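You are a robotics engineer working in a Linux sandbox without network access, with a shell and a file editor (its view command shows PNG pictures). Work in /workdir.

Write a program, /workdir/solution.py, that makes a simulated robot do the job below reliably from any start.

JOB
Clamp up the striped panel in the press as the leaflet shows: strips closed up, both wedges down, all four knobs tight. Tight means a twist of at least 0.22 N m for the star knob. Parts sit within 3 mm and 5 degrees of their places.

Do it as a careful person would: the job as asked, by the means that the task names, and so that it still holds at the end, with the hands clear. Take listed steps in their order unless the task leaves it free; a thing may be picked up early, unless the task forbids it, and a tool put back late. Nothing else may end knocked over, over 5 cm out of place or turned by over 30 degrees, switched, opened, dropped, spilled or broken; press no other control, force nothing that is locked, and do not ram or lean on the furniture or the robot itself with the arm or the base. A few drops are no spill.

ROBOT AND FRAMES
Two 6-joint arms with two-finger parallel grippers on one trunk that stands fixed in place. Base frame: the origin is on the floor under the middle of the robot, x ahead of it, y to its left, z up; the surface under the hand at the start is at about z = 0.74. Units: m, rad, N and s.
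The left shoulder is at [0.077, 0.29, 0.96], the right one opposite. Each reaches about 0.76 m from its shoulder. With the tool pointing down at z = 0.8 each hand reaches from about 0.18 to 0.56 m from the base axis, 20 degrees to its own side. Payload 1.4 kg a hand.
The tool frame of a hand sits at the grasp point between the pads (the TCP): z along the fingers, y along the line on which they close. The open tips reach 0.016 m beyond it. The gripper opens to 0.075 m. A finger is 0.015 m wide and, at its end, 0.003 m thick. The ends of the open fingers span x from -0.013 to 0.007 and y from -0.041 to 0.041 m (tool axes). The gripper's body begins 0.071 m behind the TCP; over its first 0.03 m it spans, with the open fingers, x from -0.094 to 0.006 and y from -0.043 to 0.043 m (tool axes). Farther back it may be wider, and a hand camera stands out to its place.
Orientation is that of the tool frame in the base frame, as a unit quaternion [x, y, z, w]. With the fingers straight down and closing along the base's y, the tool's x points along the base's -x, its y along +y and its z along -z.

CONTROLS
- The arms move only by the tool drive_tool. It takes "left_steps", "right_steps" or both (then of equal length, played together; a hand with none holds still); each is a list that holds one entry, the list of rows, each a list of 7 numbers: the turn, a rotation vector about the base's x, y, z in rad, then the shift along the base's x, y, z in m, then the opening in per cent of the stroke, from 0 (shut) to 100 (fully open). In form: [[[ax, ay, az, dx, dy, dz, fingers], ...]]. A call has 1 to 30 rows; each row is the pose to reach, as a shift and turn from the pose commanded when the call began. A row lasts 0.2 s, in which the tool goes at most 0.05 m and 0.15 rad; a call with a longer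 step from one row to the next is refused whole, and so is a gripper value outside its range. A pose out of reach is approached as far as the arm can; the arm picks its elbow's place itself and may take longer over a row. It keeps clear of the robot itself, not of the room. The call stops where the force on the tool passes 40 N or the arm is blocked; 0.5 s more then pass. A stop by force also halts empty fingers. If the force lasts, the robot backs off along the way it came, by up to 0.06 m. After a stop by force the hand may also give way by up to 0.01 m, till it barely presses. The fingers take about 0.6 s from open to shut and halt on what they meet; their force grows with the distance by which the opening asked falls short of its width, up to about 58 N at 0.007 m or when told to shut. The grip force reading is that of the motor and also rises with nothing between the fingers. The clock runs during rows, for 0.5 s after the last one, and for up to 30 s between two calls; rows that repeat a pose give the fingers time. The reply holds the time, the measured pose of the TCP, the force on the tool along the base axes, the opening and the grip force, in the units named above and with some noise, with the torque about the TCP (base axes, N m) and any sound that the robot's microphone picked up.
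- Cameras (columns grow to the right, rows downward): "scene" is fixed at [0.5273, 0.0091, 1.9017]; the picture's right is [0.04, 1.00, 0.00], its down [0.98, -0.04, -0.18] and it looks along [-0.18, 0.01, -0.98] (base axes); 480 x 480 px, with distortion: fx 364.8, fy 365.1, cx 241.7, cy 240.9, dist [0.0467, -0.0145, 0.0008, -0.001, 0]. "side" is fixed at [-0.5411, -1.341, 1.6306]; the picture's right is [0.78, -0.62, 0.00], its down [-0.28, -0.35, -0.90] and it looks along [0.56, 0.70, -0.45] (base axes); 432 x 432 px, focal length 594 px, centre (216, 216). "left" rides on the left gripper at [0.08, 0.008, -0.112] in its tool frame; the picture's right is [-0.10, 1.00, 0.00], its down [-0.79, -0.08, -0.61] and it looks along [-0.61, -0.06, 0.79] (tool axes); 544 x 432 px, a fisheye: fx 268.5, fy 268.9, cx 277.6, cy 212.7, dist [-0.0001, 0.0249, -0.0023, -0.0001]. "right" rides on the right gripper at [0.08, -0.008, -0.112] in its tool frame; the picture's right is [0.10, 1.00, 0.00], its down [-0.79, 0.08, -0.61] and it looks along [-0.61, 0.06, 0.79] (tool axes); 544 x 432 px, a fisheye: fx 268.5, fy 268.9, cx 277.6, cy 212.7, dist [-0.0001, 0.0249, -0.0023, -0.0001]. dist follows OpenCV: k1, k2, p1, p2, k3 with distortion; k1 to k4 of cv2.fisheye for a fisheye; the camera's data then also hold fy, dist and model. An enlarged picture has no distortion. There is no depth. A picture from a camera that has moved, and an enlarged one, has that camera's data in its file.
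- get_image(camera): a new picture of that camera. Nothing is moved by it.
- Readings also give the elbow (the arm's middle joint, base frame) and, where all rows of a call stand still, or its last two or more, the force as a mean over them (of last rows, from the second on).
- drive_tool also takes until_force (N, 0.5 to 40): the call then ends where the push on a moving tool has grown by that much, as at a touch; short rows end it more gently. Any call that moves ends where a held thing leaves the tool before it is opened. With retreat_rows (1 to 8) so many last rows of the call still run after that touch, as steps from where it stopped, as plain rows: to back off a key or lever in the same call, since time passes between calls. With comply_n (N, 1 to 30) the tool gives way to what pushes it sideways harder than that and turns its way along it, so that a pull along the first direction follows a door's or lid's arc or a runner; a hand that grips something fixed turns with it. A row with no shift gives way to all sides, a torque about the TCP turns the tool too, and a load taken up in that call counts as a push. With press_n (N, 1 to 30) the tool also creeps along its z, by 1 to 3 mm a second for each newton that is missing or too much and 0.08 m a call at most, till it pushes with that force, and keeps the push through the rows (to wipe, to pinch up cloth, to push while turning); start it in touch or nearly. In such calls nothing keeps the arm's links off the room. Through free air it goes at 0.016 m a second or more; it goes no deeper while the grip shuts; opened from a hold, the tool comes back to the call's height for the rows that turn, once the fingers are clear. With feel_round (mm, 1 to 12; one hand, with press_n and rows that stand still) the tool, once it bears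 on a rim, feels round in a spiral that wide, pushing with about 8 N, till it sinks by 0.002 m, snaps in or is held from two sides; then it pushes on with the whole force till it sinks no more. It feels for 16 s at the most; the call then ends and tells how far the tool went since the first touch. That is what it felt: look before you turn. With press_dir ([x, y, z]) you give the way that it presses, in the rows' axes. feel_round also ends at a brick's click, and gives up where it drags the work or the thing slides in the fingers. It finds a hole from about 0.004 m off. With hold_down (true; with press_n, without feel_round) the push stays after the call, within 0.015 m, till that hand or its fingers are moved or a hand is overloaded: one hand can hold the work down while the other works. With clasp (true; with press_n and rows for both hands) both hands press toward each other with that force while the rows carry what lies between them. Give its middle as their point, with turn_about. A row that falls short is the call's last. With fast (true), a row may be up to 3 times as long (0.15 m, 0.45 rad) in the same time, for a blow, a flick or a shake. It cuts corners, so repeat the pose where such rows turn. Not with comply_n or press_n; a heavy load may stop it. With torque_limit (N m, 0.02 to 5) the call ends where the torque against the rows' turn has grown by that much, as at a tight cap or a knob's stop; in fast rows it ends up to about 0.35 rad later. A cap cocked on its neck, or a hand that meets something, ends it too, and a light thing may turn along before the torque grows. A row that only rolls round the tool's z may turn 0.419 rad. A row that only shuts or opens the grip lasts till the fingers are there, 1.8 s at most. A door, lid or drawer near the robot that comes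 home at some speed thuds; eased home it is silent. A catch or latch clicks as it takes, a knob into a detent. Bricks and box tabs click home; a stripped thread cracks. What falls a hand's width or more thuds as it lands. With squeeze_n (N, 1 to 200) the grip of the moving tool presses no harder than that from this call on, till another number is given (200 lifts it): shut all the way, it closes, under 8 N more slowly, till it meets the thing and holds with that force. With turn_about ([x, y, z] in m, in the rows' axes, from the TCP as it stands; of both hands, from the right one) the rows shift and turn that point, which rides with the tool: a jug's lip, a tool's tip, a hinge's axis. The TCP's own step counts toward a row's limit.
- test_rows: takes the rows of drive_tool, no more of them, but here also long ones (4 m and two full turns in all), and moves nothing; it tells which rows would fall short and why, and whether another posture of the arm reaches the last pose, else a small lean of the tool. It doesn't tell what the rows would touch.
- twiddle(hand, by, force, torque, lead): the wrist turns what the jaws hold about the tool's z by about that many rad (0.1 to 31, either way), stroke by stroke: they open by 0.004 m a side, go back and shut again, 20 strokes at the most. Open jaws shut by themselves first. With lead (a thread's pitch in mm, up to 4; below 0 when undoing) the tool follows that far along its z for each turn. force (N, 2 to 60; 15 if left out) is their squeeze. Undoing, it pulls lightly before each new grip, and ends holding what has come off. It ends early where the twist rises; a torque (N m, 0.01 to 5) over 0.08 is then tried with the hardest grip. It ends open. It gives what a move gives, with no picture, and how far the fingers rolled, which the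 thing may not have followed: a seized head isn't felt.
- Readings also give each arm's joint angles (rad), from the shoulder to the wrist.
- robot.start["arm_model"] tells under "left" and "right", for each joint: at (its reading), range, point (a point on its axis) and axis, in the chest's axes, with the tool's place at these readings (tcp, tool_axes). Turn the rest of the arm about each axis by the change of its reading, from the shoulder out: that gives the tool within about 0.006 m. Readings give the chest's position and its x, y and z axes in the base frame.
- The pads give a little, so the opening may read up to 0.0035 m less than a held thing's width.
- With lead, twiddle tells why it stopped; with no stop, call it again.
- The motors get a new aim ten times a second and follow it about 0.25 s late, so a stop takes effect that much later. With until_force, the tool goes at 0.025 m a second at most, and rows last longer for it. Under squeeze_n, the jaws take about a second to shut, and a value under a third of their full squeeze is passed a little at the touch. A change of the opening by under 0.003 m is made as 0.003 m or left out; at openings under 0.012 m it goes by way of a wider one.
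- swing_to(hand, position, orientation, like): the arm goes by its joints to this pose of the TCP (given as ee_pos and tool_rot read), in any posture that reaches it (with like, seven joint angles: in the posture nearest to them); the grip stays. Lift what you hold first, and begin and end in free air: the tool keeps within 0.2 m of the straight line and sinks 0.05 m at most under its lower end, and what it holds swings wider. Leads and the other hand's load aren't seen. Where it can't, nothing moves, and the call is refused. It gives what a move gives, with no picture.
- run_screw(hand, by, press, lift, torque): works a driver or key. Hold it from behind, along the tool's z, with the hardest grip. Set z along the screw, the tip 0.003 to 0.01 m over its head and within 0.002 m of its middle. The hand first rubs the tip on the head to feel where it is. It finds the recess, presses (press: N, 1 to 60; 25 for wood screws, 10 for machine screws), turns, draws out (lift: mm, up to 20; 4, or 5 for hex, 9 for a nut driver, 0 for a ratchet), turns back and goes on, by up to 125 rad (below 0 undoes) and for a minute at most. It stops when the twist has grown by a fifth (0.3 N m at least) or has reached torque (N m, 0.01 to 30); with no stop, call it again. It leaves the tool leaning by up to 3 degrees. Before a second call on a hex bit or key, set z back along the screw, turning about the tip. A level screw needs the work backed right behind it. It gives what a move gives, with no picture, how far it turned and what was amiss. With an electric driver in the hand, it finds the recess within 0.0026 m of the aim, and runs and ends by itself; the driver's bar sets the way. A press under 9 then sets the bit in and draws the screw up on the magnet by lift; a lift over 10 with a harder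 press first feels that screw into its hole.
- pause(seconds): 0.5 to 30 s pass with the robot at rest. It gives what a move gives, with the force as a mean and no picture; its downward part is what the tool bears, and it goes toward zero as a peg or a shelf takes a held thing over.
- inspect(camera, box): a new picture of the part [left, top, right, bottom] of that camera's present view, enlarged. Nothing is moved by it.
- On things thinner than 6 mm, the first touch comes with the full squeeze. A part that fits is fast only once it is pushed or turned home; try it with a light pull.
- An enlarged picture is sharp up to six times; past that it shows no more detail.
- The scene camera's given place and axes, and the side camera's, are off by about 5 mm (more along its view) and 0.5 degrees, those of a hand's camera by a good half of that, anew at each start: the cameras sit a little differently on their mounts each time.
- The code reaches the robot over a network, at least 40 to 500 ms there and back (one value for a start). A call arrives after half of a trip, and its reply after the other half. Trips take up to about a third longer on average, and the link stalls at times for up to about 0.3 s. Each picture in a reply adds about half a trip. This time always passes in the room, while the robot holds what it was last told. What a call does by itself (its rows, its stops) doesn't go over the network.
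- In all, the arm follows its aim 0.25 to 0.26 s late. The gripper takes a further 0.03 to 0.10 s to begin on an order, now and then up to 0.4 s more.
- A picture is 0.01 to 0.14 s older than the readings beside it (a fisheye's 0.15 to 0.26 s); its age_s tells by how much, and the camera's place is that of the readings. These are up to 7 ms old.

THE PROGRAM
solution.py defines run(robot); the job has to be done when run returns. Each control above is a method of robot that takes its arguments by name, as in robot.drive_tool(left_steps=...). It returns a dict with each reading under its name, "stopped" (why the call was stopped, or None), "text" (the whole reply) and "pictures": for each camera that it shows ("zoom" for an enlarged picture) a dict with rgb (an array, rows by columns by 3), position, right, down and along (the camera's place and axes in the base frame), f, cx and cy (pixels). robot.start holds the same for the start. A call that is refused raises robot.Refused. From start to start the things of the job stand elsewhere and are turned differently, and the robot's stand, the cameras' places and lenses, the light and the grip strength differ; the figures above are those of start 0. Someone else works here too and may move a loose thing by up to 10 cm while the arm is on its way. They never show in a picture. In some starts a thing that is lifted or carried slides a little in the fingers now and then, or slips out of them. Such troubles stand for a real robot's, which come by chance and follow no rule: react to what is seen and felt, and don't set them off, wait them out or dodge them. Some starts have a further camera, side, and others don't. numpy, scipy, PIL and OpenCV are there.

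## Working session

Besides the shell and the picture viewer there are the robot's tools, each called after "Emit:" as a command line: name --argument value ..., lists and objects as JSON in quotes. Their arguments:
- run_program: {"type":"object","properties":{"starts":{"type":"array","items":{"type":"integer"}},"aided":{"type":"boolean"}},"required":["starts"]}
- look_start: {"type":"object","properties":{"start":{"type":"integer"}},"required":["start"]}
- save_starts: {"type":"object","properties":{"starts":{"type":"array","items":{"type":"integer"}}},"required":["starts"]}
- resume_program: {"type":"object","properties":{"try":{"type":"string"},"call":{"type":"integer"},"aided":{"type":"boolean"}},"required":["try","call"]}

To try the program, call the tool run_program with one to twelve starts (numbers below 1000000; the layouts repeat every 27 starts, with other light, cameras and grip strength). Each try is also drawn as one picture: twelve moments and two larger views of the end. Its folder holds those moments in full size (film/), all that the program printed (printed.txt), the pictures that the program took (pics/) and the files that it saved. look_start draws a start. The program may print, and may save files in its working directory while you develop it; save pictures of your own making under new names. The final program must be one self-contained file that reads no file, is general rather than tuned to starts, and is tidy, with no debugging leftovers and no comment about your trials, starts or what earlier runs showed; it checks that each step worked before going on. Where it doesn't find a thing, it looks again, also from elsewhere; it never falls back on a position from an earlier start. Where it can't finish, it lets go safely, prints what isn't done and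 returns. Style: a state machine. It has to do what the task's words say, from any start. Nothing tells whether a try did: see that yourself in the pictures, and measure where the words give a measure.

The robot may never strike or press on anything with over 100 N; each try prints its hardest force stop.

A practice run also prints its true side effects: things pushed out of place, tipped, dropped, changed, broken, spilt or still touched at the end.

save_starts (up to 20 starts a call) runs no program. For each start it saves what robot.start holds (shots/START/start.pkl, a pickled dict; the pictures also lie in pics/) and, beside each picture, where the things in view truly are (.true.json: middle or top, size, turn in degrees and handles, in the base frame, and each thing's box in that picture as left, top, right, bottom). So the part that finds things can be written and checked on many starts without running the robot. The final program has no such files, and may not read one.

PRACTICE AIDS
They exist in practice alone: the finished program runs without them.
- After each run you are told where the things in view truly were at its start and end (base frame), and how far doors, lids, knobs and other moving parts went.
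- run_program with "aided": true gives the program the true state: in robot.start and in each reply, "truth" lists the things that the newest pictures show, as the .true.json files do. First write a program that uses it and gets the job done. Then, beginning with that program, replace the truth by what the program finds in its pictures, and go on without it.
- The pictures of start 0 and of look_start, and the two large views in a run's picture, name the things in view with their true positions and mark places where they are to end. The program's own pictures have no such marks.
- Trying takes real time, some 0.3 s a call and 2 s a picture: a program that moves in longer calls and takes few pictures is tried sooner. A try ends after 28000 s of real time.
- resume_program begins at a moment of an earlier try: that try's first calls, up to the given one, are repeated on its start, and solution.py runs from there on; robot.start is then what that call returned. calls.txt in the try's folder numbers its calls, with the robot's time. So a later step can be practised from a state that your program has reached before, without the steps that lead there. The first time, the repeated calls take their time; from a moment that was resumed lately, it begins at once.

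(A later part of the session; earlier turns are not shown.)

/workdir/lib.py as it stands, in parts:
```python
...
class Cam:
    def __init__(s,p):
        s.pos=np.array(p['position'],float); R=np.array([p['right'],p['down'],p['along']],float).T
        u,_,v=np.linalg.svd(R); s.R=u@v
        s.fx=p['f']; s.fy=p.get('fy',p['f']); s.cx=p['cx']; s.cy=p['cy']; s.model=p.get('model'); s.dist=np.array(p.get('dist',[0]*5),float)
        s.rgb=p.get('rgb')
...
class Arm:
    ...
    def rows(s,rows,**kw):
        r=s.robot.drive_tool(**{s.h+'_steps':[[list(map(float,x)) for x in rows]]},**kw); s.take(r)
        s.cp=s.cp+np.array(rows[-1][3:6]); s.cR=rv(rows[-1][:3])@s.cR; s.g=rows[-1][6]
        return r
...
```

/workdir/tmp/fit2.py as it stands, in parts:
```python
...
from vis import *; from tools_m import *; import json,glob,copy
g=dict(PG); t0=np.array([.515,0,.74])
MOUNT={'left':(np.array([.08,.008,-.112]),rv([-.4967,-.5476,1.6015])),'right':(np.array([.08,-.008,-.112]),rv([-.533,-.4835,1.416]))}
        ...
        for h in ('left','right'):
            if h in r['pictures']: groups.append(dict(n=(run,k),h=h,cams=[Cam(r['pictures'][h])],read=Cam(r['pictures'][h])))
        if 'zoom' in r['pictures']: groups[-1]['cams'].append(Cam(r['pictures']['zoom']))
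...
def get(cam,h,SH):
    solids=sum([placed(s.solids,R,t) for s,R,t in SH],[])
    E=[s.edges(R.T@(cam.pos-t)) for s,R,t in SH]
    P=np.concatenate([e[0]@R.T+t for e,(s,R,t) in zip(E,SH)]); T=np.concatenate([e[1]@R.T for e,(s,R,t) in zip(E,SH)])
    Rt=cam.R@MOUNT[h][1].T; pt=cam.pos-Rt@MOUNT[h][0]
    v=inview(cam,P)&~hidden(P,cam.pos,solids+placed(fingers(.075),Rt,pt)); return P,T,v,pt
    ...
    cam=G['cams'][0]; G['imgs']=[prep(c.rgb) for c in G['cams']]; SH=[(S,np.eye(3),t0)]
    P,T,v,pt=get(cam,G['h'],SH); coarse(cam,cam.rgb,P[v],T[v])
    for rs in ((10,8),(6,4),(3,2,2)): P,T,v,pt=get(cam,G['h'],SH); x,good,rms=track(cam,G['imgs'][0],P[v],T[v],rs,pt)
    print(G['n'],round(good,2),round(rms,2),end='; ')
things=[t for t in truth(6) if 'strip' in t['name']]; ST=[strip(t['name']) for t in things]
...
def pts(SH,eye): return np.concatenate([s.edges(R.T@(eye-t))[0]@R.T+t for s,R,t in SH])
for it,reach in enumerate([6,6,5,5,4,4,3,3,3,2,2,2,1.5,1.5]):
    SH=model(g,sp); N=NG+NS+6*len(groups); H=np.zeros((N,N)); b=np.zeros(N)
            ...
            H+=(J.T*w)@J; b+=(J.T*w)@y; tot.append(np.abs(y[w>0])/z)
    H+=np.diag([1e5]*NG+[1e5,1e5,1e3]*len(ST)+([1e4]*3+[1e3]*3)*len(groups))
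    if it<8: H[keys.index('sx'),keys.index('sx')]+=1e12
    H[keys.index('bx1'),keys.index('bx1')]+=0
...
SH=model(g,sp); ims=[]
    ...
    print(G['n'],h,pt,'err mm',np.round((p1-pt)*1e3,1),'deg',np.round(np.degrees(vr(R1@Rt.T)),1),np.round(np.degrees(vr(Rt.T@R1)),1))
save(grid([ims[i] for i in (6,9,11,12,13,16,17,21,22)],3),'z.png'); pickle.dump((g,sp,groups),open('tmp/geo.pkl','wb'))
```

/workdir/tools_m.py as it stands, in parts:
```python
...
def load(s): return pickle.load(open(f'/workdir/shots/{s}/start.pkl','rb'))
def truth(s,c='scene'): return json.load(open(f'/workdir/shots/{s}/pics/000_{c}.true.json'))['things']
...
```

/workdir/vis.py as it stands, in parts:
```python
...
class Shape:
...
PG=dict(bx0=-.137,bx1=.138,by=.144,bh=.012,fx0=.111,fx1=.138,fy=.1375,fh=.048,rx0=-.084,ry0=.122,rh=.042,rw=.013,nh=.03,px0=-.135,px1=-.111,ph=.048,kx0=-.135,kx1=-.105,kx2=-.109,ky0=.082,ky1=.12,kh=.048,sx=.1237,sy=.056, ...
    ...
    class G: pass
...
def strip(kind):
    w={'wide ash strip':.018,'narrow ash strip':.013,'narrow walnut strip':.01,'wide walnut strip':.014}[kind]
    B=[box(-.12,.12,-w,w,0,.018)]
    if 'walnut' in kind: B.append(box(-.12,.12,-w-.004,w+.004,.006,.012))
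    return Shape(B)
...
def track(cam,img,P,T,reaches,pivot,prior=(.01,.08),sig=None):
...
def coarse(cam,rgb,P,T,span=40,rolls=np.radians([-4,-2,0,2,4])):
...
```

View /workdir/tmp/z.png

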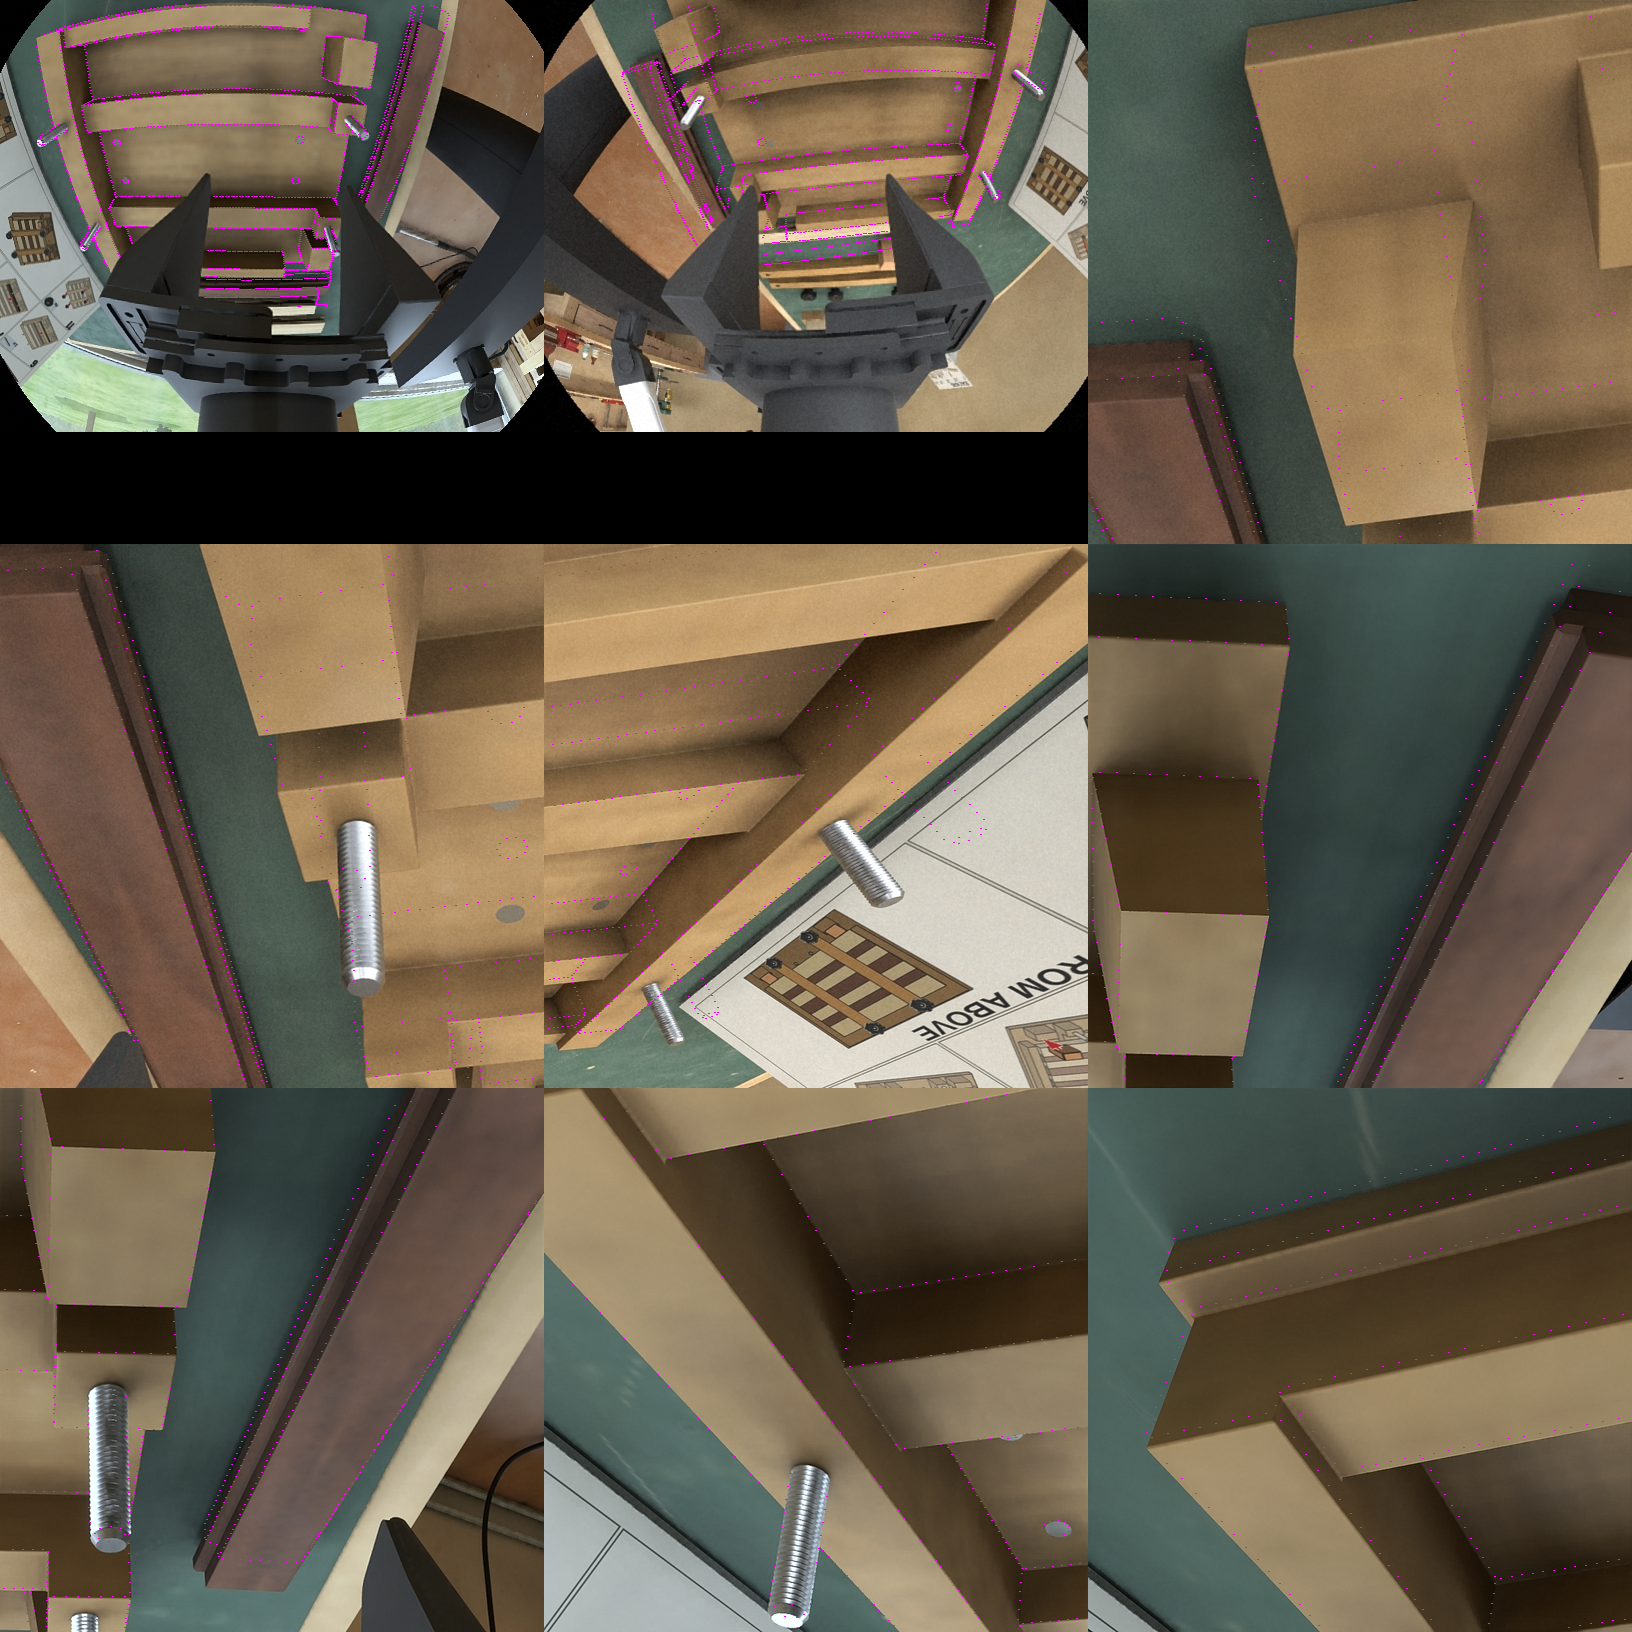

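```bash
cd /workdir; python3 - <<'E'
import re
s=open('tmp/fit2.py').read()
s=s.replace("g=dict(PG); t0=np.array([.515,0,.74])","g=pickle.load(open('tmp/geo.pkl','rb'))[0]; t0=np.array([.515,-.01,.74])")
s=s.replace("""    P,T,v,pt=get(cam,G['h'],SH); coarse(cam,cam.rgb,P[v],T[v])
    for rs in ((10,8),(6,4),(3,2,2)): P,T,v,pt=get(cam,G['h'],SH); x,good,rms=track(cam,G['imgs'][0],P[v],T[v],rs,pt)
""","""    best=(0,);p0,R0=cam.pos.copy(),cam.R.copy();rng=np.random.default_rng(0)
    for tr in range(10):
        cam.pos,cam.R=p0+rng.normal(0,.005,3),R0
        P,T,v,pt=get(cam,G['h'],SH); M=rv(np.radians([0,3,-1])); cam.pos=pt+M@(cam.pos-pt); cam.R=M@cam.R; coarse(cam,cam.rgb,P[v],T[v],21)
        for rs in ((10,8),(6,4),(3,2,2)): P,T,v,pt=get(cam,G['h'],SH); x,good,rms=track(cam,G['imgs'][0],P[v],T[v],rs,pt)
        if good>best[0]: best=(good,cam.pos,cam.R)
        if good>.8: break
    good,cam.pos,cam.R=best
""")
s=s.replace("[6,6,5,5,4,4,3,3,3,2,2,2,1.5,1.5]","[6,6,5,5,4,4,3,3,3,3,3,3,2,2,2,2,2,2,2,2,1.5,1.5,1.5,1.5,1,1,1,1]").replace("tmp/geo.pkl','wb'","tmp/geo2.pkl','wb'").replace("if it<8:","if it<4:").replace("[1e5]*NG+[1e5,1e5,1e3]*len(ST)+([1e4]*3+[1e3]*3)","[1e4]*NG+[1e5,1e5,1e3]*len(ST)+([1e3]*3+[1e2]*3)")
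open('tmp/fit3.py','w').write(s)
E
time python3 tmp/fit3.py
```

```text
('005', 0) 0.95 0.29; ('005', 5) 0.91 0.29; ('005', 6) 0.92 0.27; ('005', 7) 0.98 0.21; ('005', 8) 0.94 0.23; ('005', 9) 0.93 0.23; ('005', 18) 0.92 0.27; ('005', 19) 0.94 0.25; ('006', 8) 0.94 0.33; ('006', 25) 0.95 0.27; ('006', 30) 0.96 0.23; ('006', 33) 0.92 0.28; ('006', 38) 0.9 0.29; ('006', 41) 0.9 0.31; 0 0.391 1 0.404 2 0.36 3 0.332 4 0.319 5 0.296 6 0.352 7 0.323 8 0.317 9 0.311 10 0.31 11 0.307 12 0.289 13 0.274 14 0.265 15 0.258 16 0.257 17 0.256 18 0.255 19 0.255 20 0.254 21 0.249 22 0.248 23 0.247 24 0.232 25 0.23 26 0.229 27 0.228 {'bx0': -136.2, 'bx1': 135.8, 'by': 142.2, 'bh': 11.9, 'fx0': 108.4, 'fx1': 134.5, 'fy': 136.2, 'fh': 46.7, 'rx0': -84.1, 'ry0': 121.1, 'rh': 40.9, 'rw': 13.0, 'nh': 31.9, 'px0': -134.3, 'px1': -110.3, 'ph': 47.1, 'kx0': -134.3, 'kx1': -103.0, 'kx2': -108.5, 'ky0': 82.1, 'ky1': 118.2, 'kh': 47.3, 'sx': 121.2, 'sy': 55.1, 'sh': 83.3, 'd0': -90.1, 'd1': 90.4, 'dy': 22.1, 'dr': 3.8, 'sr': 4.0}
[[  0.1563   9.639   -0.0918]
 [ -3.5592 -10.4551  -0.5312]
 [ -0.1774   0.9738  -0.3014]
 [ -1.2087   1.2108   0.2751]
 [ -0.015    7.7198   2.1904]
 [  0.2887  -2.6811  -1.0577]
 [ -0.4288  10.3552   0.1659]]
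('005', 0) right [ 0.4515 -0.1218  0.9036] err mm [ 2.6  1.3 -1.5] deg [-0.6  3.6 -1.2] [-0.4  3.6  1.2]
('005', 5) right [ 0.452  -0.06    0.8648] err mm [ 3.1 -0.9 -2.2] deg [-1.2  3.6 -1.1] [0.1 3.8 1.1]
('005', 6) right [ 0.4428 -0.0634  0.8511] err mm [ 1.   0.8 -2.1] deg [-1.3  3.9 -1. ] [0.1 4.1 0.9]
('005', 7) right [ 0.5436 -0.0608  0.8663] err mm [-0.6  1.3 -8.8] deg [-0.9  4.1 -0.5] [-0.5  4.2  0.7]
('005', 8) right [ 0.4511 -0.0394  0.8771] err mm [ 2.5 -3.1 -4.9] deg [-1.8  3.4 -1.5] [-3.4  1.9  1.5]
('005', 9) right [ 0.4158 -0.0417  0.872 ] err mm [ 2.1 -0.6 -4.2] deg [-1.3  3.8 -0.9] [4.  0.3 0.8]
('005', 18) left [0.4592 0.0362 0.8859] err mm [-5.2 21.2 -9. ] deg [ 3.2  3.  -2.3] [0.9 4.3 2.3]
('005', 19) left [0.478  0.0021 0.8771] err mm [ 2.6 13.  -1.3] deg [ 1.8  0.1 -2.5] [0.8 1.8 2.4]
('006', 8) left [0.402  0.0738 0.8726] err mm [ 3.5 15.1 -0.6] deg [ 1.6 -0.4 -1.9] [0.5 1.6 1.9]
('006', 25) right [ 0.4004 -0.1334  0.871 ] err mm [ 0.4  1.7 -3.8] deg [-0.7  4.1 -0.9] [-3.2  0.8  2.8]
('006', 30) right [ 0.5501 -0.0981  0.876 ] err mm [-0.2  4.3 -6.3] deg [-0.5  4.3 -0.3] [-3.2  1.6  2.5]
('006', 33) right [ 0.3974 -0.032   0.8626] err mm [ 3.3 -4.2 -7. ] deg [-1.8  3.7 -0.8] [1.9 3.7 0.2]
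('006', 38) right [ 0.4069 -0.0245  0.9427] err mm [ 2.4  1.  -5.5] deg [-1.9  3.6 -0.9] [2.  3.6 0.9]
('006', 41) right [ 0.4126 -0.0227  0.9447] err mm [ 3.7  0.4 -3.8] deg [-1.5  3.2 -0.9] [1.4 3.3 0.9]
real	0m44.346s
user	1m18.636s
sys	0m0.560s
```

```bash
mkdir -p /workdir/src; cd /workdir/src; cat > a_base.py <<'E'
import cv2
import numpy as np
from scipy.spatial import ConvexHull
from scipy.spatial.transform import Rotation

cv2.setNumThreads(1)

# ---------------------------------------------------------------- geometry

X, Y, Z = np.eye(3)
BENCH = 0.74


def rot(v):
    return cv2.Rodrigues(np.asarray(v, float))[0]


def rotvec(R):
    return Rotation.from_matrix(R).as_rotvec()


def wrap(a, period=2 * np.pi):
    return (a + period / 2) % period - period / 2


def skew(v):
    return np.array([[0, -v[2], v[1]], [v[2], 0, -v[0]], [-v[1], v[0], 0]])


def unit(v):
    return v / np.linalg.norm(v, axis=-1, keepdims=True)


class Pose:
    """A rigid placement; `a @ b` chains two, `a(points)` maps points."""

    def __init__(self, p=(0, 0, 0), R=np.eye(3)):
        self.p, self.R = np.array(p, float), np.array(R, float)

    @staticmethod
    def flat(x, y, z, yaw=0.0):
        return Pose((x, y, z), rot(Z * yaw))

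    def __matmul__(self, other):
        return Pose(self.p + self.R @ other.p, self.R @ other.R)

    def __call__(self, points):
        return np.asarray(points, float) @ self.R.T + self.p

    @property
    def inv(self):
        return Pose(-self.R.T @ self.p, self.R.T)

    @property
    def yaw(self):
        return np.arctan2(self.R[1, 0], self.R[0, 0])

    @property
    def tilt(self):
        return np.arccos(np.clip(self.R[2, 2], -1, 1))

    def shifted(self, d):
        return Pose(self.p + d, self.R)

    def nudged(self, twist, pivot=None):
        """Shift by twist[:3] and turn by twist[3:] about the pivot, in the outer frame's axes."""
        pivot = self.p if pivot is None else pivot
        M = rot(twist[3:])
        return Pose(pivot + M @ (self.p - pivot) + twist[:3], M @ self.R)

    def twist_to(self, other):
        return np.r_[other.p - self.p, rotvec(other.R @ self.R.T)]


def tool_axes(heading, lean=0.0):
    """Jaws level and across the heading; the fingers lean from straight down toward the heading."""
    return rot(Z * heading) @ rot(-Y * lean) @ np.diag([-1.0, 1.0, -1.0])


# ---------------------------------------------------------------- shapes

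BOX_EDGES = [(0, 1), (2, 3), (4, 5), (6, 7), (0, 2), (1, 3), (4, 6), (5, 7), (0, 4), (1, 5), (2, 6), (3, 7)]


def box(x0, x1, y0, y1, z0, z1):
    return np.array([[x, y, z] for x in (x0, x1) for y in (y0, y1) for z in (z0, z1)], float)


def ring(x, y, z, r, n=16):
    a = np.arange(n) * 2 * np.pi / n
    return np.c_[x + r * np.cos(a), y + r * np.sin(a), np.full(n, z)]


def post(x, y, r, z0, z1):
    return np.r_[ring(x, y, z0, r, 10), ring(x, y, z1, r, 10)]


def faces(corners):
    """The planes (normal, offset) round the convex solid with these corners."""
    return np.unique(np.round(ConvexHull(corners).equations, 7), axis=0)


def depth_in(points, solid):
    """Positive inside the solid, negative outside."""
    return -(points @ solid[:, :3].T + solid[:, 3]).max(-1)


def line_samples(a, b, step):
    a, d = np.asarray(a, float), np.subtract(b, a)
    n = max(2, int(np.linalg.norm(d) / step))
    return a + np.outer((np.arange(n) + 0.5) / n, d), np.tile(unit(d), (n, 1))


def loop_samples(points):
    return points, unit(np.roll(points, -1, 0) - np.roll(points, 1, 0))


class Shape:
    """Convex solids, and points with tangents on the edges that a camera can see."""

    def __init__(self, boxes=(), curves=(), studs=(), solids=(), step=0.004):
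        self.studs = studs
        self.solids = [faces(corners) for corners in boxes]
        parts = [self._real(*line_samples(c[a], c[b], step)) for c in boxes for a, b in BOX_EDGES] + list(curves)
        self.P, self.T = (np.concatenate(x) for x in zip(*parts))
        others = [post(x, y, r * 0.97, z0, z1) for x, y, r, z0, z1 in studs] + list(solids)
        self.solids += [faces(corners) for corners in others]
        self.corners = np.concatenate(list(boxes) + others)
        self.middle = (self.corners.min(0) + self.corners.max(0)) / 2
        self.radius = np.linalg.norm(self.corners - self.middle, axis=1).max()

    def _real(self, P, T):
        """Drop edge points that lie inside the union of the boxes or on a flat part of its skin."""
        u = unit(np.cross(T, [0.36, 0.48, 0.8]))
        a = (np.arange(16) * np.pi / 8 + 0.1)[:, None, None]
        around = P + 3e-4 * (np.cos(a) * u + np.sin(a) * np.cross(T, u))
        filled = np.any([depth_in(around, s) > 0 for s in self.solids], 0).sum(0)
        keep = (np.abs(filled - 8) > 1) & (filled < 15)
        return P[keep], T[keep]

    def edges(self, eye):
        """The fixed edges and the outlines of the round studs as seen from the eye."""
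        parts = [(self.P, self.T)]
        for x, y, r, z0, z1 in self.studs:
            toward = np.arctan2(eye[1] - y, eye[0] - x)
            half = np.arccos(r / max(np.hypot(eye[0] - x, eye[1] - y), 1.01 * r))
            for a in (toward - half, toward + half):
                u, v = x + r * np.cos(a), y + r * np.sin(a)
                parts.append(line_samples((u, v, z0), (u, v, z1), 0.0025))
        return tuple(np.concatenate(x) for x in zip(*parts))

    def hides(self, points, eye):
        """Which of the points this shape covers from the eye (all in its own frame)."""
        D = eye - points
        along = np.clip(((self.middle - points) * D).sum(1) / (D * D).sum(1), 0, 1)
        near = np.flatnonzero(np.linalg.norm(points + along[:, None] * D - self.middle, axis=1) < self.radius)
        covered = np.zeros(len(points), bool)
        for solid in self.solids if len(near) else ():
            height = points[near] @ solid[:, :3].T + solid[:, 3] + 1e-4
            slope = D[near] @ solid[:, :3].T
            slope[np.abs(slope) < 1e-12] = 1e-12
            t = -height / slope
            covered[near] |= np.where(slope < 0, t, 0).max(1).clip(0) < np.where(slope > 0, t, 1).min(1).clip(None, 1)
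        return covered


# The press's frame: origin on the bench amid the studs, x toward the fence.
RUNNER_TOP, PANEL_TOP, BAR_TOP, STUD_TOP = 0.032, 0.050, 0.070, 0.084
FENCE_X, RAIL_END_X, RAIL_Y = 0.1085, -0.084, 0.1212
STUD_X, STUD_Y, SLOT_Y = 0.1213, 0.0551, 0.1002
STRIP_HALF, STRIP_HEIGHT, TONGUE = 0.120, 0.018, 0.004


def press_shape():
    boxes = [box(-0.1362, 0.1360, -0.1422, 0.1422, 0, 0.012), box(FENCE_X, 0.1345, -0.1362, 0.1362, 0.012, 0.047)]
    curves, studs = [], []
    for s in (-1, 1):
        block = box(-0.1343, -0.1030, s * 0.0821, s * 0.1182, 0.012, 0.0472)
        block[[5, 7], 0] = -0.1085
        boxes += [block,
                  box(RAIL_END_X, FENCE_X, s * RAIL_Y, s * 0.1362, 0.012, 0.041),
                  box(-0.1103, FENCE_X, s * STUD_Y - 0.013, s * STUD_Y + 0.013, 0.012, RUNNER_TOP),
                  box(-0.1343, -0.1103, s * STUD_Y - 0.013, s * STUD_Y + 0.013, 0.012, 0.047)]
        for e in (-1, 1):
            studs.append((e * STUD_X, s * STUD_Y, 0.004, 0.047, STUD_TOP - 0.001))
            curves += [loop_samples(ring(e * STUD_X, s * STUD_Y, STUD_TOP, 0.003, 8)),
                       loop_samples(ring(e * 0.0902, s * 0.0221, 0.01201, 0.0038, 8))]
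    return Shape(boxes, curves, studs)


def strip_shape(width, tongues=False):
    """Along x, standing on z = 0; the width is that of the top face."""
    boxes = [box(-STRIP_HALF, STRIP_HALF, -width / 2, width / 2, 0, STRIP_HEIGHT)]
    if tongues:
        boxes.append(box(-STRIP_HALF, STRIP_HALF, -width / 2 - TONGUE, width / 2 + TONGUE, 0.006, 0.012))
    return Shape(boxes)


def bar_shape():
    holes = [loop_samples(ring(e * STUD_X, 0, 0.02001, 0.005, 14)) for e in (-1, 1)]
    return Shape([box(-0.136, 0.136, -0.013, 0.013, 0, 0.020)], holes)


def wedge_shape():
    """The upright face looks along +x, the sloping one along -x."""
    body = box(-0.0135, 0.0135, -0.015, 0.015, 0, 0.045)
    body[[0, 2], 0] = -0.0065
    return Shape([body], step=0.002)


def knob_shape():
    a = np.arange(48) * np.pi / 24
    r = 0.0163 + 0.0012 * np.cos(6 * a)
    star = lambda z: np.c_[r * np.cos(a), r * np.sin(a), np.full(len(a), z)]
    curves = [loop_samples(c) for c in (star(0.0205), star(0.010), ring(0, 0, 0.02201, 0.006), ring(0, 0, 0.02201, 0.0042))]
    return Shape(curves=curves, solids=[post(0, 0, 0.0155, 0.010, 0.0205), post(0, 0, 0.009, 0, 0.022)])


SHAPES = {"press": press_shape(), "wide ash": strip_shape(0.036), "narrow ash": strip_shape(0.026),
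          "wide walnut": strip_shape(0.028, True), "narrow walnut": strip_shape(0.020, True),
          "bar": bar_shape(), "wedge": wedge_shape(), "knob": knob_shape()}


# ---------------------------------------------------------------- pictures

class View:
    """One picture with its lens; points are given in the camera's own frame."""

    def __init__(self, picture):
        u, _, v = np.linalg.svd(np.array([picture["right"], picture["down"], picture["along"]], float).T)
        self.given = Pose(picture["position"], u @ v)
        self.rgb = np.asarray(picture["rgb"])
        self.focal = np.array([picture["f"], picture.get("fy", picture["f"])], float)
        self.centre = np.array([picture["cx"], picture["cy"]], float)
        self.dist = np.array(picture.get("dist", np.zeros(5)), float)
        self.fisheye = picture.get("model") == "fisheye"
        self.size = np.array(self.rgb.shape[1::-1])
        self._smooth = self._maps = None

    def pixels(self, C):
        k, xy = self.dist, C[..., :2]
        if self.fisheye:
            r = np.linalg.norm(xy, axis=-1)
            t = np.arctan2(r, C[..., 2])
            s = t * t
            n = xy * (t * (1 + s * (k[0] + s * (k[1] + s * (k[2] + s * k[3])))) / np.maximum(r, 1e-9))[..., None]
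        else:
            n = xy / np.maximum(C[..., 2:], 1e-4)
            s = np.minimum((n * n).sum(-1, keepdims=True), 2)
            n = n * (1 + s * (k[0] + s * (k[1] + s * k[4])) + 2 * (n @ k[[3, 2]])[..., None]) + s * k[[3, 2]]
        return n * self.focal + self.centre

    def shows(self, C, margin=4):
        uv = self.pixels(C)
        inside = (C[..., 2] > 0.01) & np.all((uv > margin) & (uv < self.size - 1 - margin), -1)
        return inside & (np.linalg.norm(uv - self.centre, axis=-1) < 1.1 * self.focal[0]) if self.fisheye else inside

    def gradient(self, C):
        """Pixels per metre of a point's motion: N x 2 x 3."""
        uv = self.pixels(C)
        return np.stack([(self.pixels(C + 1e-5 * e) - uv) / 1e-5 for e in (X, Y, Z)], -1)

    @property
    def smooth(self):
        if self._smooth is None:
            self._smooth = cv2.GaussianBlur(np.sqrt(self.rgb.astype(np.float32) + 8) * 16, (0, 0), 0.7)
        return self._smooth

    @property
    def edge_maps(self):
        """For each of eight normal directions, the distance to the nearest edge that has it."""
        if self._maps is None:
            image = cv2.GaussianBlur(self.smooth, (0, 0), 0.8)
            gx, gy = cv2.Sobel(image, -1, 1, 0), cv2.Sobel(image, -1, 0, 1)
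            size = np.hypot(gx, gy)
            best = size.argmax(2)[..., None]
            gx, gy = (np.take_along_axis(g, best, 2)[..., 0] for g in (gx, gy))
            low = max(12.0, 3.0 * np.percentile(size.max(2), 30))
            edge = cv2.Canny(gx.astype(np.int16), gy.astype(np.int16), low, 1.8 * low, L2gradient=True) > 0
            direction = np.arctan2(gy, gx) * 8 / np.pi
            self._maps = np.stack([cv2.distanceTransform(
                np.uint8(~(edge & (np.abs(wrap(direction - k, 8)) < 1.1))), cv2.DIST_L2, 3) for k in range(8)])
        return self._maps

    def edge_peaks(self, uv, normal, reach, keep=3):
        """Offsets and strengths of the clearest colour steps along each normal."""
        s = np.arange(-reach - 1.5, reach + 1.51, 0.5)
        along = np.c_[-normal[:, 1], normal[:, 0]]
        profile = 0
        for side in (-1.5, 0, 1.5):
            g = ((uv + side * along)[:, None] + s[:, None] * normal[:, None]).astype(np.float32)
            profile = profile + cv2.remap(self.smooth, g[..., 0], g[..., 1], cv2.INTER_CUBIC, borderMode=cv2.BORDER_REPLICATE)
        step = np.linalg.norm(profile[:, 2:] - profile[:, :-2], axis=2) / 5.2
        a, b, c = step[:, :-2], step[:, 1:-1], step[:, 2:]
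        strength = np.where((b > a) & (b >= c) & (b > 2.5), b, 0)
        offset = s[2:-2] + np.clip(0.25 * (a - c) / np.minimum(a - 2 * b + c, -1e-6), -0.5, 0.5)
        order = np.argsort(-strength, 1)[:, :keep]
        return np.take_along_axis(offset, order, 1), np.take_along_axis(strength, order, 1)
E
cat > b_kin.py <<'E'


# ---------------------------------------------------------------- kinematics

SIDE = {"left": 1, "right": -1}
SHOULDER_X, SHOULDER_Y, SHOULDER_Z, SHOULDER_OUT = 0.06, 0.30, 0.96, 0.02
UPPER_ARM, FOREARM, WRIST, HAND = 0.264, np.array([0.245, 0, 0.06]), 0.074, np.array([0.1664, 0, -0.044])
FLANGE_TO_TOOL = np.array([[0, 0, 1.0], [0, 1, 0], [-1, 0, 0]])
JOINT_LOW = np.array([-2.4, -1.4, 0.42, -1.48, 0.10, -2.0])
JOINT_HIGH = np.array([2.4, 2.0, 2.9, 1.48, 3.04, 2.0])


def shoulder(side):
    return np.array([SHOULDER_X, side * SHOULDER_Y, SHOULDER_Z])


def chain(side, q):
    """The tool's pose, and a point on and the axis of each of the six joints."""
    R1 = rot(-side * q[0] * Z)
    R2 = R1 @ rot(q[1] * Y)
    R3 = R2 @ rot((q[2] - np.pi / 2) * Y)
    R4 = R3 @ rot(q[3] * Y)
    R5 = R4 @ rot(side * (q[4] - np.pi / 2) * Z)
    R6 = R5 @ rot(-side * q[5] * X)
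    points = np.cumsum([shoulder(side), R1[:, 0] * SHOULDER_OUT, R2[:, 2] * UPPER_ARM, R3 @ FOREARM, R4[:, 0] * WRIST, 0 * X], 0)
    axes = np.array([-side * Z, R1[:, 1], R1[:, 1], R1[:, 1], side * R4[:, 2], -side * R5[:, 0]])
    return Pose(points[5] + R6 @ HAND, R6 @ FLANGE_TO_TOOL), points, axes


def forward(side, q):
    return chain(side, q)[0]


def jacobian(side, q):
    tool, points, axes = chain(side, q)
    return np.r_[np.cross(axes, tool.p - points).T, axes.T]


def inverse(side, tool):
    """The joint angles for a tool pose, elbow up, or None if the arm is too short."""
    flange = tool.R @ FLANGE_TO_TOOL.T
    wrist = tool.p - flange @ HAND - shoulder(side)
    swing = np.arctan2(wrist[1], wrist[0])
    R1 = rot(swing * Z)
    pointing = R1.T @ flange[:, 0]
    pitch, sway = np.arctan2(-pointing[2], pointing[0]), np.arcsin(np.clip(pointing[1], -1, 1))
    out = np.hypot(wrist[0], wrist[1]) - SHOULDER_OUT - WRIST * np.cos(pitch)
    up = wrist[2] + WRIST * np.sin(pitch)
    forearm = np.linalg.norm(FOREARM)
    cosine = (out * out + up * up - UPPER_ARM ** 2 - forearm ** 2) / (2 * UPPER_ARM * forearm)
    if abs(cosine) > 1:
        return None
    bend = np.arccos(cosine)
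    q2 = np.arctan2(out, up) - np.arctan2(forearm * np.sin(bend), UPPER_ARM + forearm * cosine)
    q3 = bend + np.arctan2(FOREARM[2], FOREARM[0])
    roll = (R1 @ rot(pitch * Y) @ rot(sway * Z)).T @ flange
    return np.array([-side * swing, q2, q3, pitch - q2 - q3 + np.pi / 2, np.pi / 2 + side * sway,
                     -side * np.arctan2(roll[2, 1], roll[1, 1])])


def joint_room(q):
    """How far the posture is from the nearest joint limit; negative beyond it."""
    return -1.0 if q is None else min((q - JOINT_LOW).min(), (JOINT_HIGH - q).min())
E
cd ..; cat > build.sh <<'E'
#!/bin/bash
cd /workdir; cat src/[a-z]_*.py > core.py
E
chmod +x build.sh; ./build.sh
cat > tmp/t1.py <<'E'
import sys; sys.path.insert(0,'/workdir')
from core import *; from tools_m import *; import lib,time
q=np.array([.3,.8,1.0,1.2,1.4,.5])
for h,s in SIDE.items(): print(forward(s,q).p-lib.fk(h,q)[0],np.abs(forward(s,q).R-lib.fk(h,q)[1]).max(),inverse(s,forward(s,q))-q)
def find_press(v):
    cam=v.given; S=SHAPES['press']; D=v.edge_maps; best=(-1,)
    for yaw in np.radians(np.arange(-12,13,3)):
        b=Pose.flat(.5,0,BENCH,yaw); eye=b.inv(cam.p); P,T=S.edges(eye); k=~S.hides(P,eye); P,T=P[k][::6],T[k][::6]
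        C=cam.inv(b(P)); t=np.einsum('nij,nj->ni',v.gradient(C),T@b.R.T@cam.R); o=np.round(np.arctan2(t[:,0],-t[:,1])*8/np.pi).astype(int)%8
        G=np.array([[x,y,0] for x in np.arange(-.15,.15,.005) for y in np.arange(-.2,.2,.005)])
        uv=np.round(v.pixels(C+(G@cam.R)[:,None])).astype(int).clip(0,479)
        sc=np.exp(-D[o,uv[...,1],uv[...,0]]**2/3).mean(1); i=sc.argmax()
        if sc[i]>best[0]: best=(sc[i],b.p+G[i],yaw)
    return best
if __name__=='__main__':
  out={}
  for s in range(40):
    v=View(load(s)['pictures']['scene']); t=time.time(); b=find_press(v); out[s]=b[1]; print(s,round(b[0],2),b[1][:2],round(np.degrees(b[2])),end=' | ')
  pickle.dump(out,open('tmp/presspos.pkl','wb'))
E
time python3 tmp/t1.py
```

```text
[ 0. -0. -0.] 3.3306690738754696e-16 [-0.  0.  0. -0.  0. -0.]
[ 0.  0. -0.] 3.3306690738754696e-16 [-0.  0.  0. -0.  0. -0.]
0 0.73 [ 0.47 -0.01] 0 | 1 0.56 [ 0.46  -0.025] 0 | 2 0.74 [ 0.405 -0.03 ] 0 | 3 0.73 [ 0.52  -0.015] 0 | 4 0.76 [0.465 0.035] 0 | 5 0.66 [ 0.465 -0.07 ] 0 | 6 0.72 [ 0.53  -0.005] 0 | 7 0.56 [ 0.42 -0.03] 0 | 8 0.77 [ 0.47  -0.015] 0 | 9 0.72 [ 0.475 -0.085] 0 | 10 0.59 [0.42 0.08] 0 | 11 0.59 [0.505 0.07 ] 0 | 12 0.68 [0.52 0.03] 0 | 13 0.71 [ 0.41  -0.015] 0 | 14 0.67 [0.56  0.085] 0 | 15 0.73 [0.465 0.075] 0 | 16 0.73 [ 0.56 -0.07] 0 | 17 0.68 [ 0.46 -0.08] 0 | 18 0.58 [0.445 0.08 ] 0 | 19 0.67 [ 0.525 -0.065] 0 | 20 0.62 [ 0.515 -0.02 ] 0 | 21 0.49 [0.405 0.04 ] 0 | 22 0.75 [0.47  0.035] 0 | 23 0.74 [0.415 0.04 ] 0 | 24 0.57 [ 0.51 -0.01] 0 | 25 0.64 [ 0.52  -0.015] 0 | 26 0.52 [0.525 0.02 ] 0 | 27 0.49 [ 0.465 -0.025] 0 | 28 0.7 [ 0.45  -0.015] 0 | 29 0.62 [ 0.435 -0.04 ] 0 | 30 0.76 [ 0.525 -0.03 ] 0 | 31 0.58 [0.46 0.02] 0 | 32 0.55 [ 0.45  -0.075] 0 | 33 0.68 [ 0.52  -0.025] 0 | 34 0.53 [ 0.41 -0.02] 0 |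 35 0.69 [ 0.45  -0.025] 0 | 36 0.6 [ 0.465 -0.065] 0 | 37 0.52 [0.405 0.07 ] 0 | 38 0.78 [0.52  0.075] 0 | 39 0.78 [0.52 0.03] 0 | 
real	0m40.861s
user	0m37.833s
sys	0m3.022s
```

```bash
cd /workdir; cat > exp_hand.py <<'E'
from core import *
import pickle
np.set_printoptions(precision=4,suppress=True,linewidth=170)
BAND=np.array([5.5,18.5,9.5,9.5,10.5,9.])*1e-3
class H:
    def __init__(s,robot,name):
        s.robot,s.name,s.side=robot,name,SIDE[name]; s.take(robot.start); s.aim=s.q.copy(); s.dir=np.zeros(6); s.bias=np.array([0,-2.5e-3,0,0,0,0]); s.grip=100
    def take(s,r):
        n=s.name; s.r=r; q=np.delete(r[n+'_joint angles'],2); read=Pose(r[n+'_ee_pos'],Rotation.from_quat(r[n+'_tool_rot']).as_matrix())
        w=np.r_[[1e4]*3,[1.2e3]*3]
        s.q=q+np.linalg.lstsq(np.r_[jacobian(s.side,q)*w[:,None],np.eye(6)*2e3],np.r_[forward(s.side,q).twist_to(read)*w,np.zeros(6)],rcond=None)[0]
        s.F=np.r_[r[n+'_ft_force'],r[n+'_moment']]; s.w=r[n+'_grip_width']
    def swing(s,pose):
        s.take(s.robot.swing_to(hand=s.name,position=list(pose.p),orientation=list(Rotation.from_matrix(pose.R).as_quat()))); s.aim=inverse(s.side,pose); s.dir=np.zeros(6)
    def send(s,aims,grip=None,**kw):
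        s.grip=s.grip if grip is None else grip
        for k in range(0,len(aims),30):
            base=forward(s.side,s.aim); rows=[]
            for a in aims[k:k+30]:
                t=base.twist_to(forward(s.side,a)); rows.append([*map(float,t[3:]),*map(float,t[:3]),s.grip])
            r=s.robot.drive_tool(**{s.name+'_steps':[rows]},**kw); s.take(r); s.aim=np.array(aims[k:k+30][-1])
            if r['stopped']: print('stopped',r['stopped']); break
    def goq(s,q,v=.035,w=.11,grip=None,hold=0,nmin=1):
        d=q-s.q; s.dir=np.where(np.abs(d)>1.5e-3,np.sign(d),0)
        end=np.where(s.dir!=0,q+s.dir*BAND+s.bias,s.aim)
        n=nmin
        while True:
            A=[s.aim+(end-s.aim)*k/n for k in range(n+1)]; P=[forward(s.side,a) for a in A]; T=np.array([a.twist_to(b) for a,b in zip(P,P[1:])])
            f=max(np.linalg.norm(T[:,:3],axis=1).max()/v,np.linalg.norm(T[:,3:],axis=1).max()/w)
            if f<=1: break
            n=max(n+1,int(n*f))
        s.send(A[1:]+A[-1:]*hold,grip)
def tiles(robot):
    r=robot.get_image(camera='scene'); v=View(r['pictures']['scene']); out=[r['pictures']['scene']]
    for x in (.17,.51):
        for y in (-.68,-.36,-.04,.28):
            uv=v.pixels(v.given.inv(box(x,x+.34,y,y+.32,BENCH,BENCH+.02))); lo,hi=np.clip(uv.min(0)-2,0,480),np.clip(uv.max(0)+2,0,480)
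            if (hi-lo).min()>20: out.append(robot.inspect(camera='scene',box=[int(a) for a in (*lo,*hi)])['pictures']['zoom'])
    return out,r.get('truth')
def park(h): h.swing(Pose([.17,.42*h.side,1.0],tool_axes(.85*h.side)))
E
cat > solution.py <<'E'
import sys,os,time
sys.path.insert(0,'/workdir')
from exp_hand import *
def run(robot):
    start=int(os.getcwd().split('start')[-1]); pp=pickle.load(open('/workdir/tmp/presspos.pkl','rb'))[start]
    Hs=[H(robot,n) for n in SIDE]; log=dict(views=[],fingers=[],rep=[])
    for h in Hs: park(h)
    log['tiles'],log['truth']=tiles(robot)
    rng=np.random.default_rng(start)
    for h in Hs:
        def view(tag):
            time.sleep(.25); r=robot.get_image(camera=h.name); log['views'].append(dict(h=h.name,tag=tag,q=h.q.copy(),aim=h.aim.copy(),dir=h.dir.copy(),F=h.F,w=h.w,pic=r['pictures'][h.name]))
        for g in (100,45,0):
            h.send([h.aim]*4,g); r=robot.inspect(camera=h.name,box=[180,130,376,286]); log['fingers'].append(dict(h=h.name,w=h.w,pic=r['pictures']['zoom'],q=h.q.copy(),wide=robot.get_image(camera=h.name)['pictures'][h.name]))
        h.goq(inverse(h.side,Pose([.35,.12*h.side+pp[1]*.5,.96],tool_axes(-.4*h.side))),grip=100); view('first')
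        n=0
        while n<18:
            lean=rng.uniform(-.1,.9); p=pp+[rng.uniform(-.14,.08),rng.uniform(-.12,.12)+.04*h.side,rng.uniform(.13,.2)]
            pose=Pose(p,tool_axes(rng.uniform(-1.9,1.2)*h.side,lean)); q=inverse(h.side,pose)
            if joint_room(q)<.06: continue
            c=pose([.08,0,-.112]); look=pose.R@[-.45,0,.89]; hit=c+look*(BENCH+.03-c[2])/look[2]
            if c[2]<.89 or np.abs(hit-pp)[:2].max()>.13: continue
            if min(min(forward(h.side,h.q+(q-h.q)*k/10)([[0,0,0],[.09,0,-.11]])[:,2]) for k in range(11))<.86: continue
            n+=1; h.goq(q); log['rep'].append(dict(h=h.name,tag='big',want=q,q=h.q.copy(),aim=h.aim.copy(),dir=h.dir.copy(),F=h.F)); view('big')
            if n%6==0:
                u=np.array([1,1,-1,1,1,1.])*rng.choice([-1,1],6); u[2]=-u[1]
                for k in (1,-1): h.goq(q+k*u*.012,nmin=3); view('small')
                for k in range(4):
                    h.goq(q+u*.03); h.goq(q,nmin=(2,2,5,5)[k]); log['rep'].append(dict(h=h.name,tag='rep%d'%k,want=q,q=h.q.copy(),aim=h.aim.copy(),dir=h.dir.copy(),F=h.F))
        h.goq(inverse(h.side,Pose([.3,.25*h.side,.98],tool_axes(0)))); park(h)
    pickle.dump(log,open('log.pkl','wb'))
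E
python3 -c "
from core import *; from tools_m import *
for s in range(40):
    T={}
    for c in ['scene','left','right','side']:
        for t in truth(s,c): T[(t['name'],tuple(t['centre']))]=t
    v=View(load(s)['pictures']['scene'])
    bad=[(k) for k in T if 'model' not in k[0] and not v.shows(v.given.inv(k[1]),8)]
    if bad: print(s,bad)
print(inverse(1,Pose([.17,.42,1.0],tool_axes(.85))))
"
```

```text
[-0.83334936 -0.24596451  1.96026363  1.42729353  1.57079633  0.01665064]
```

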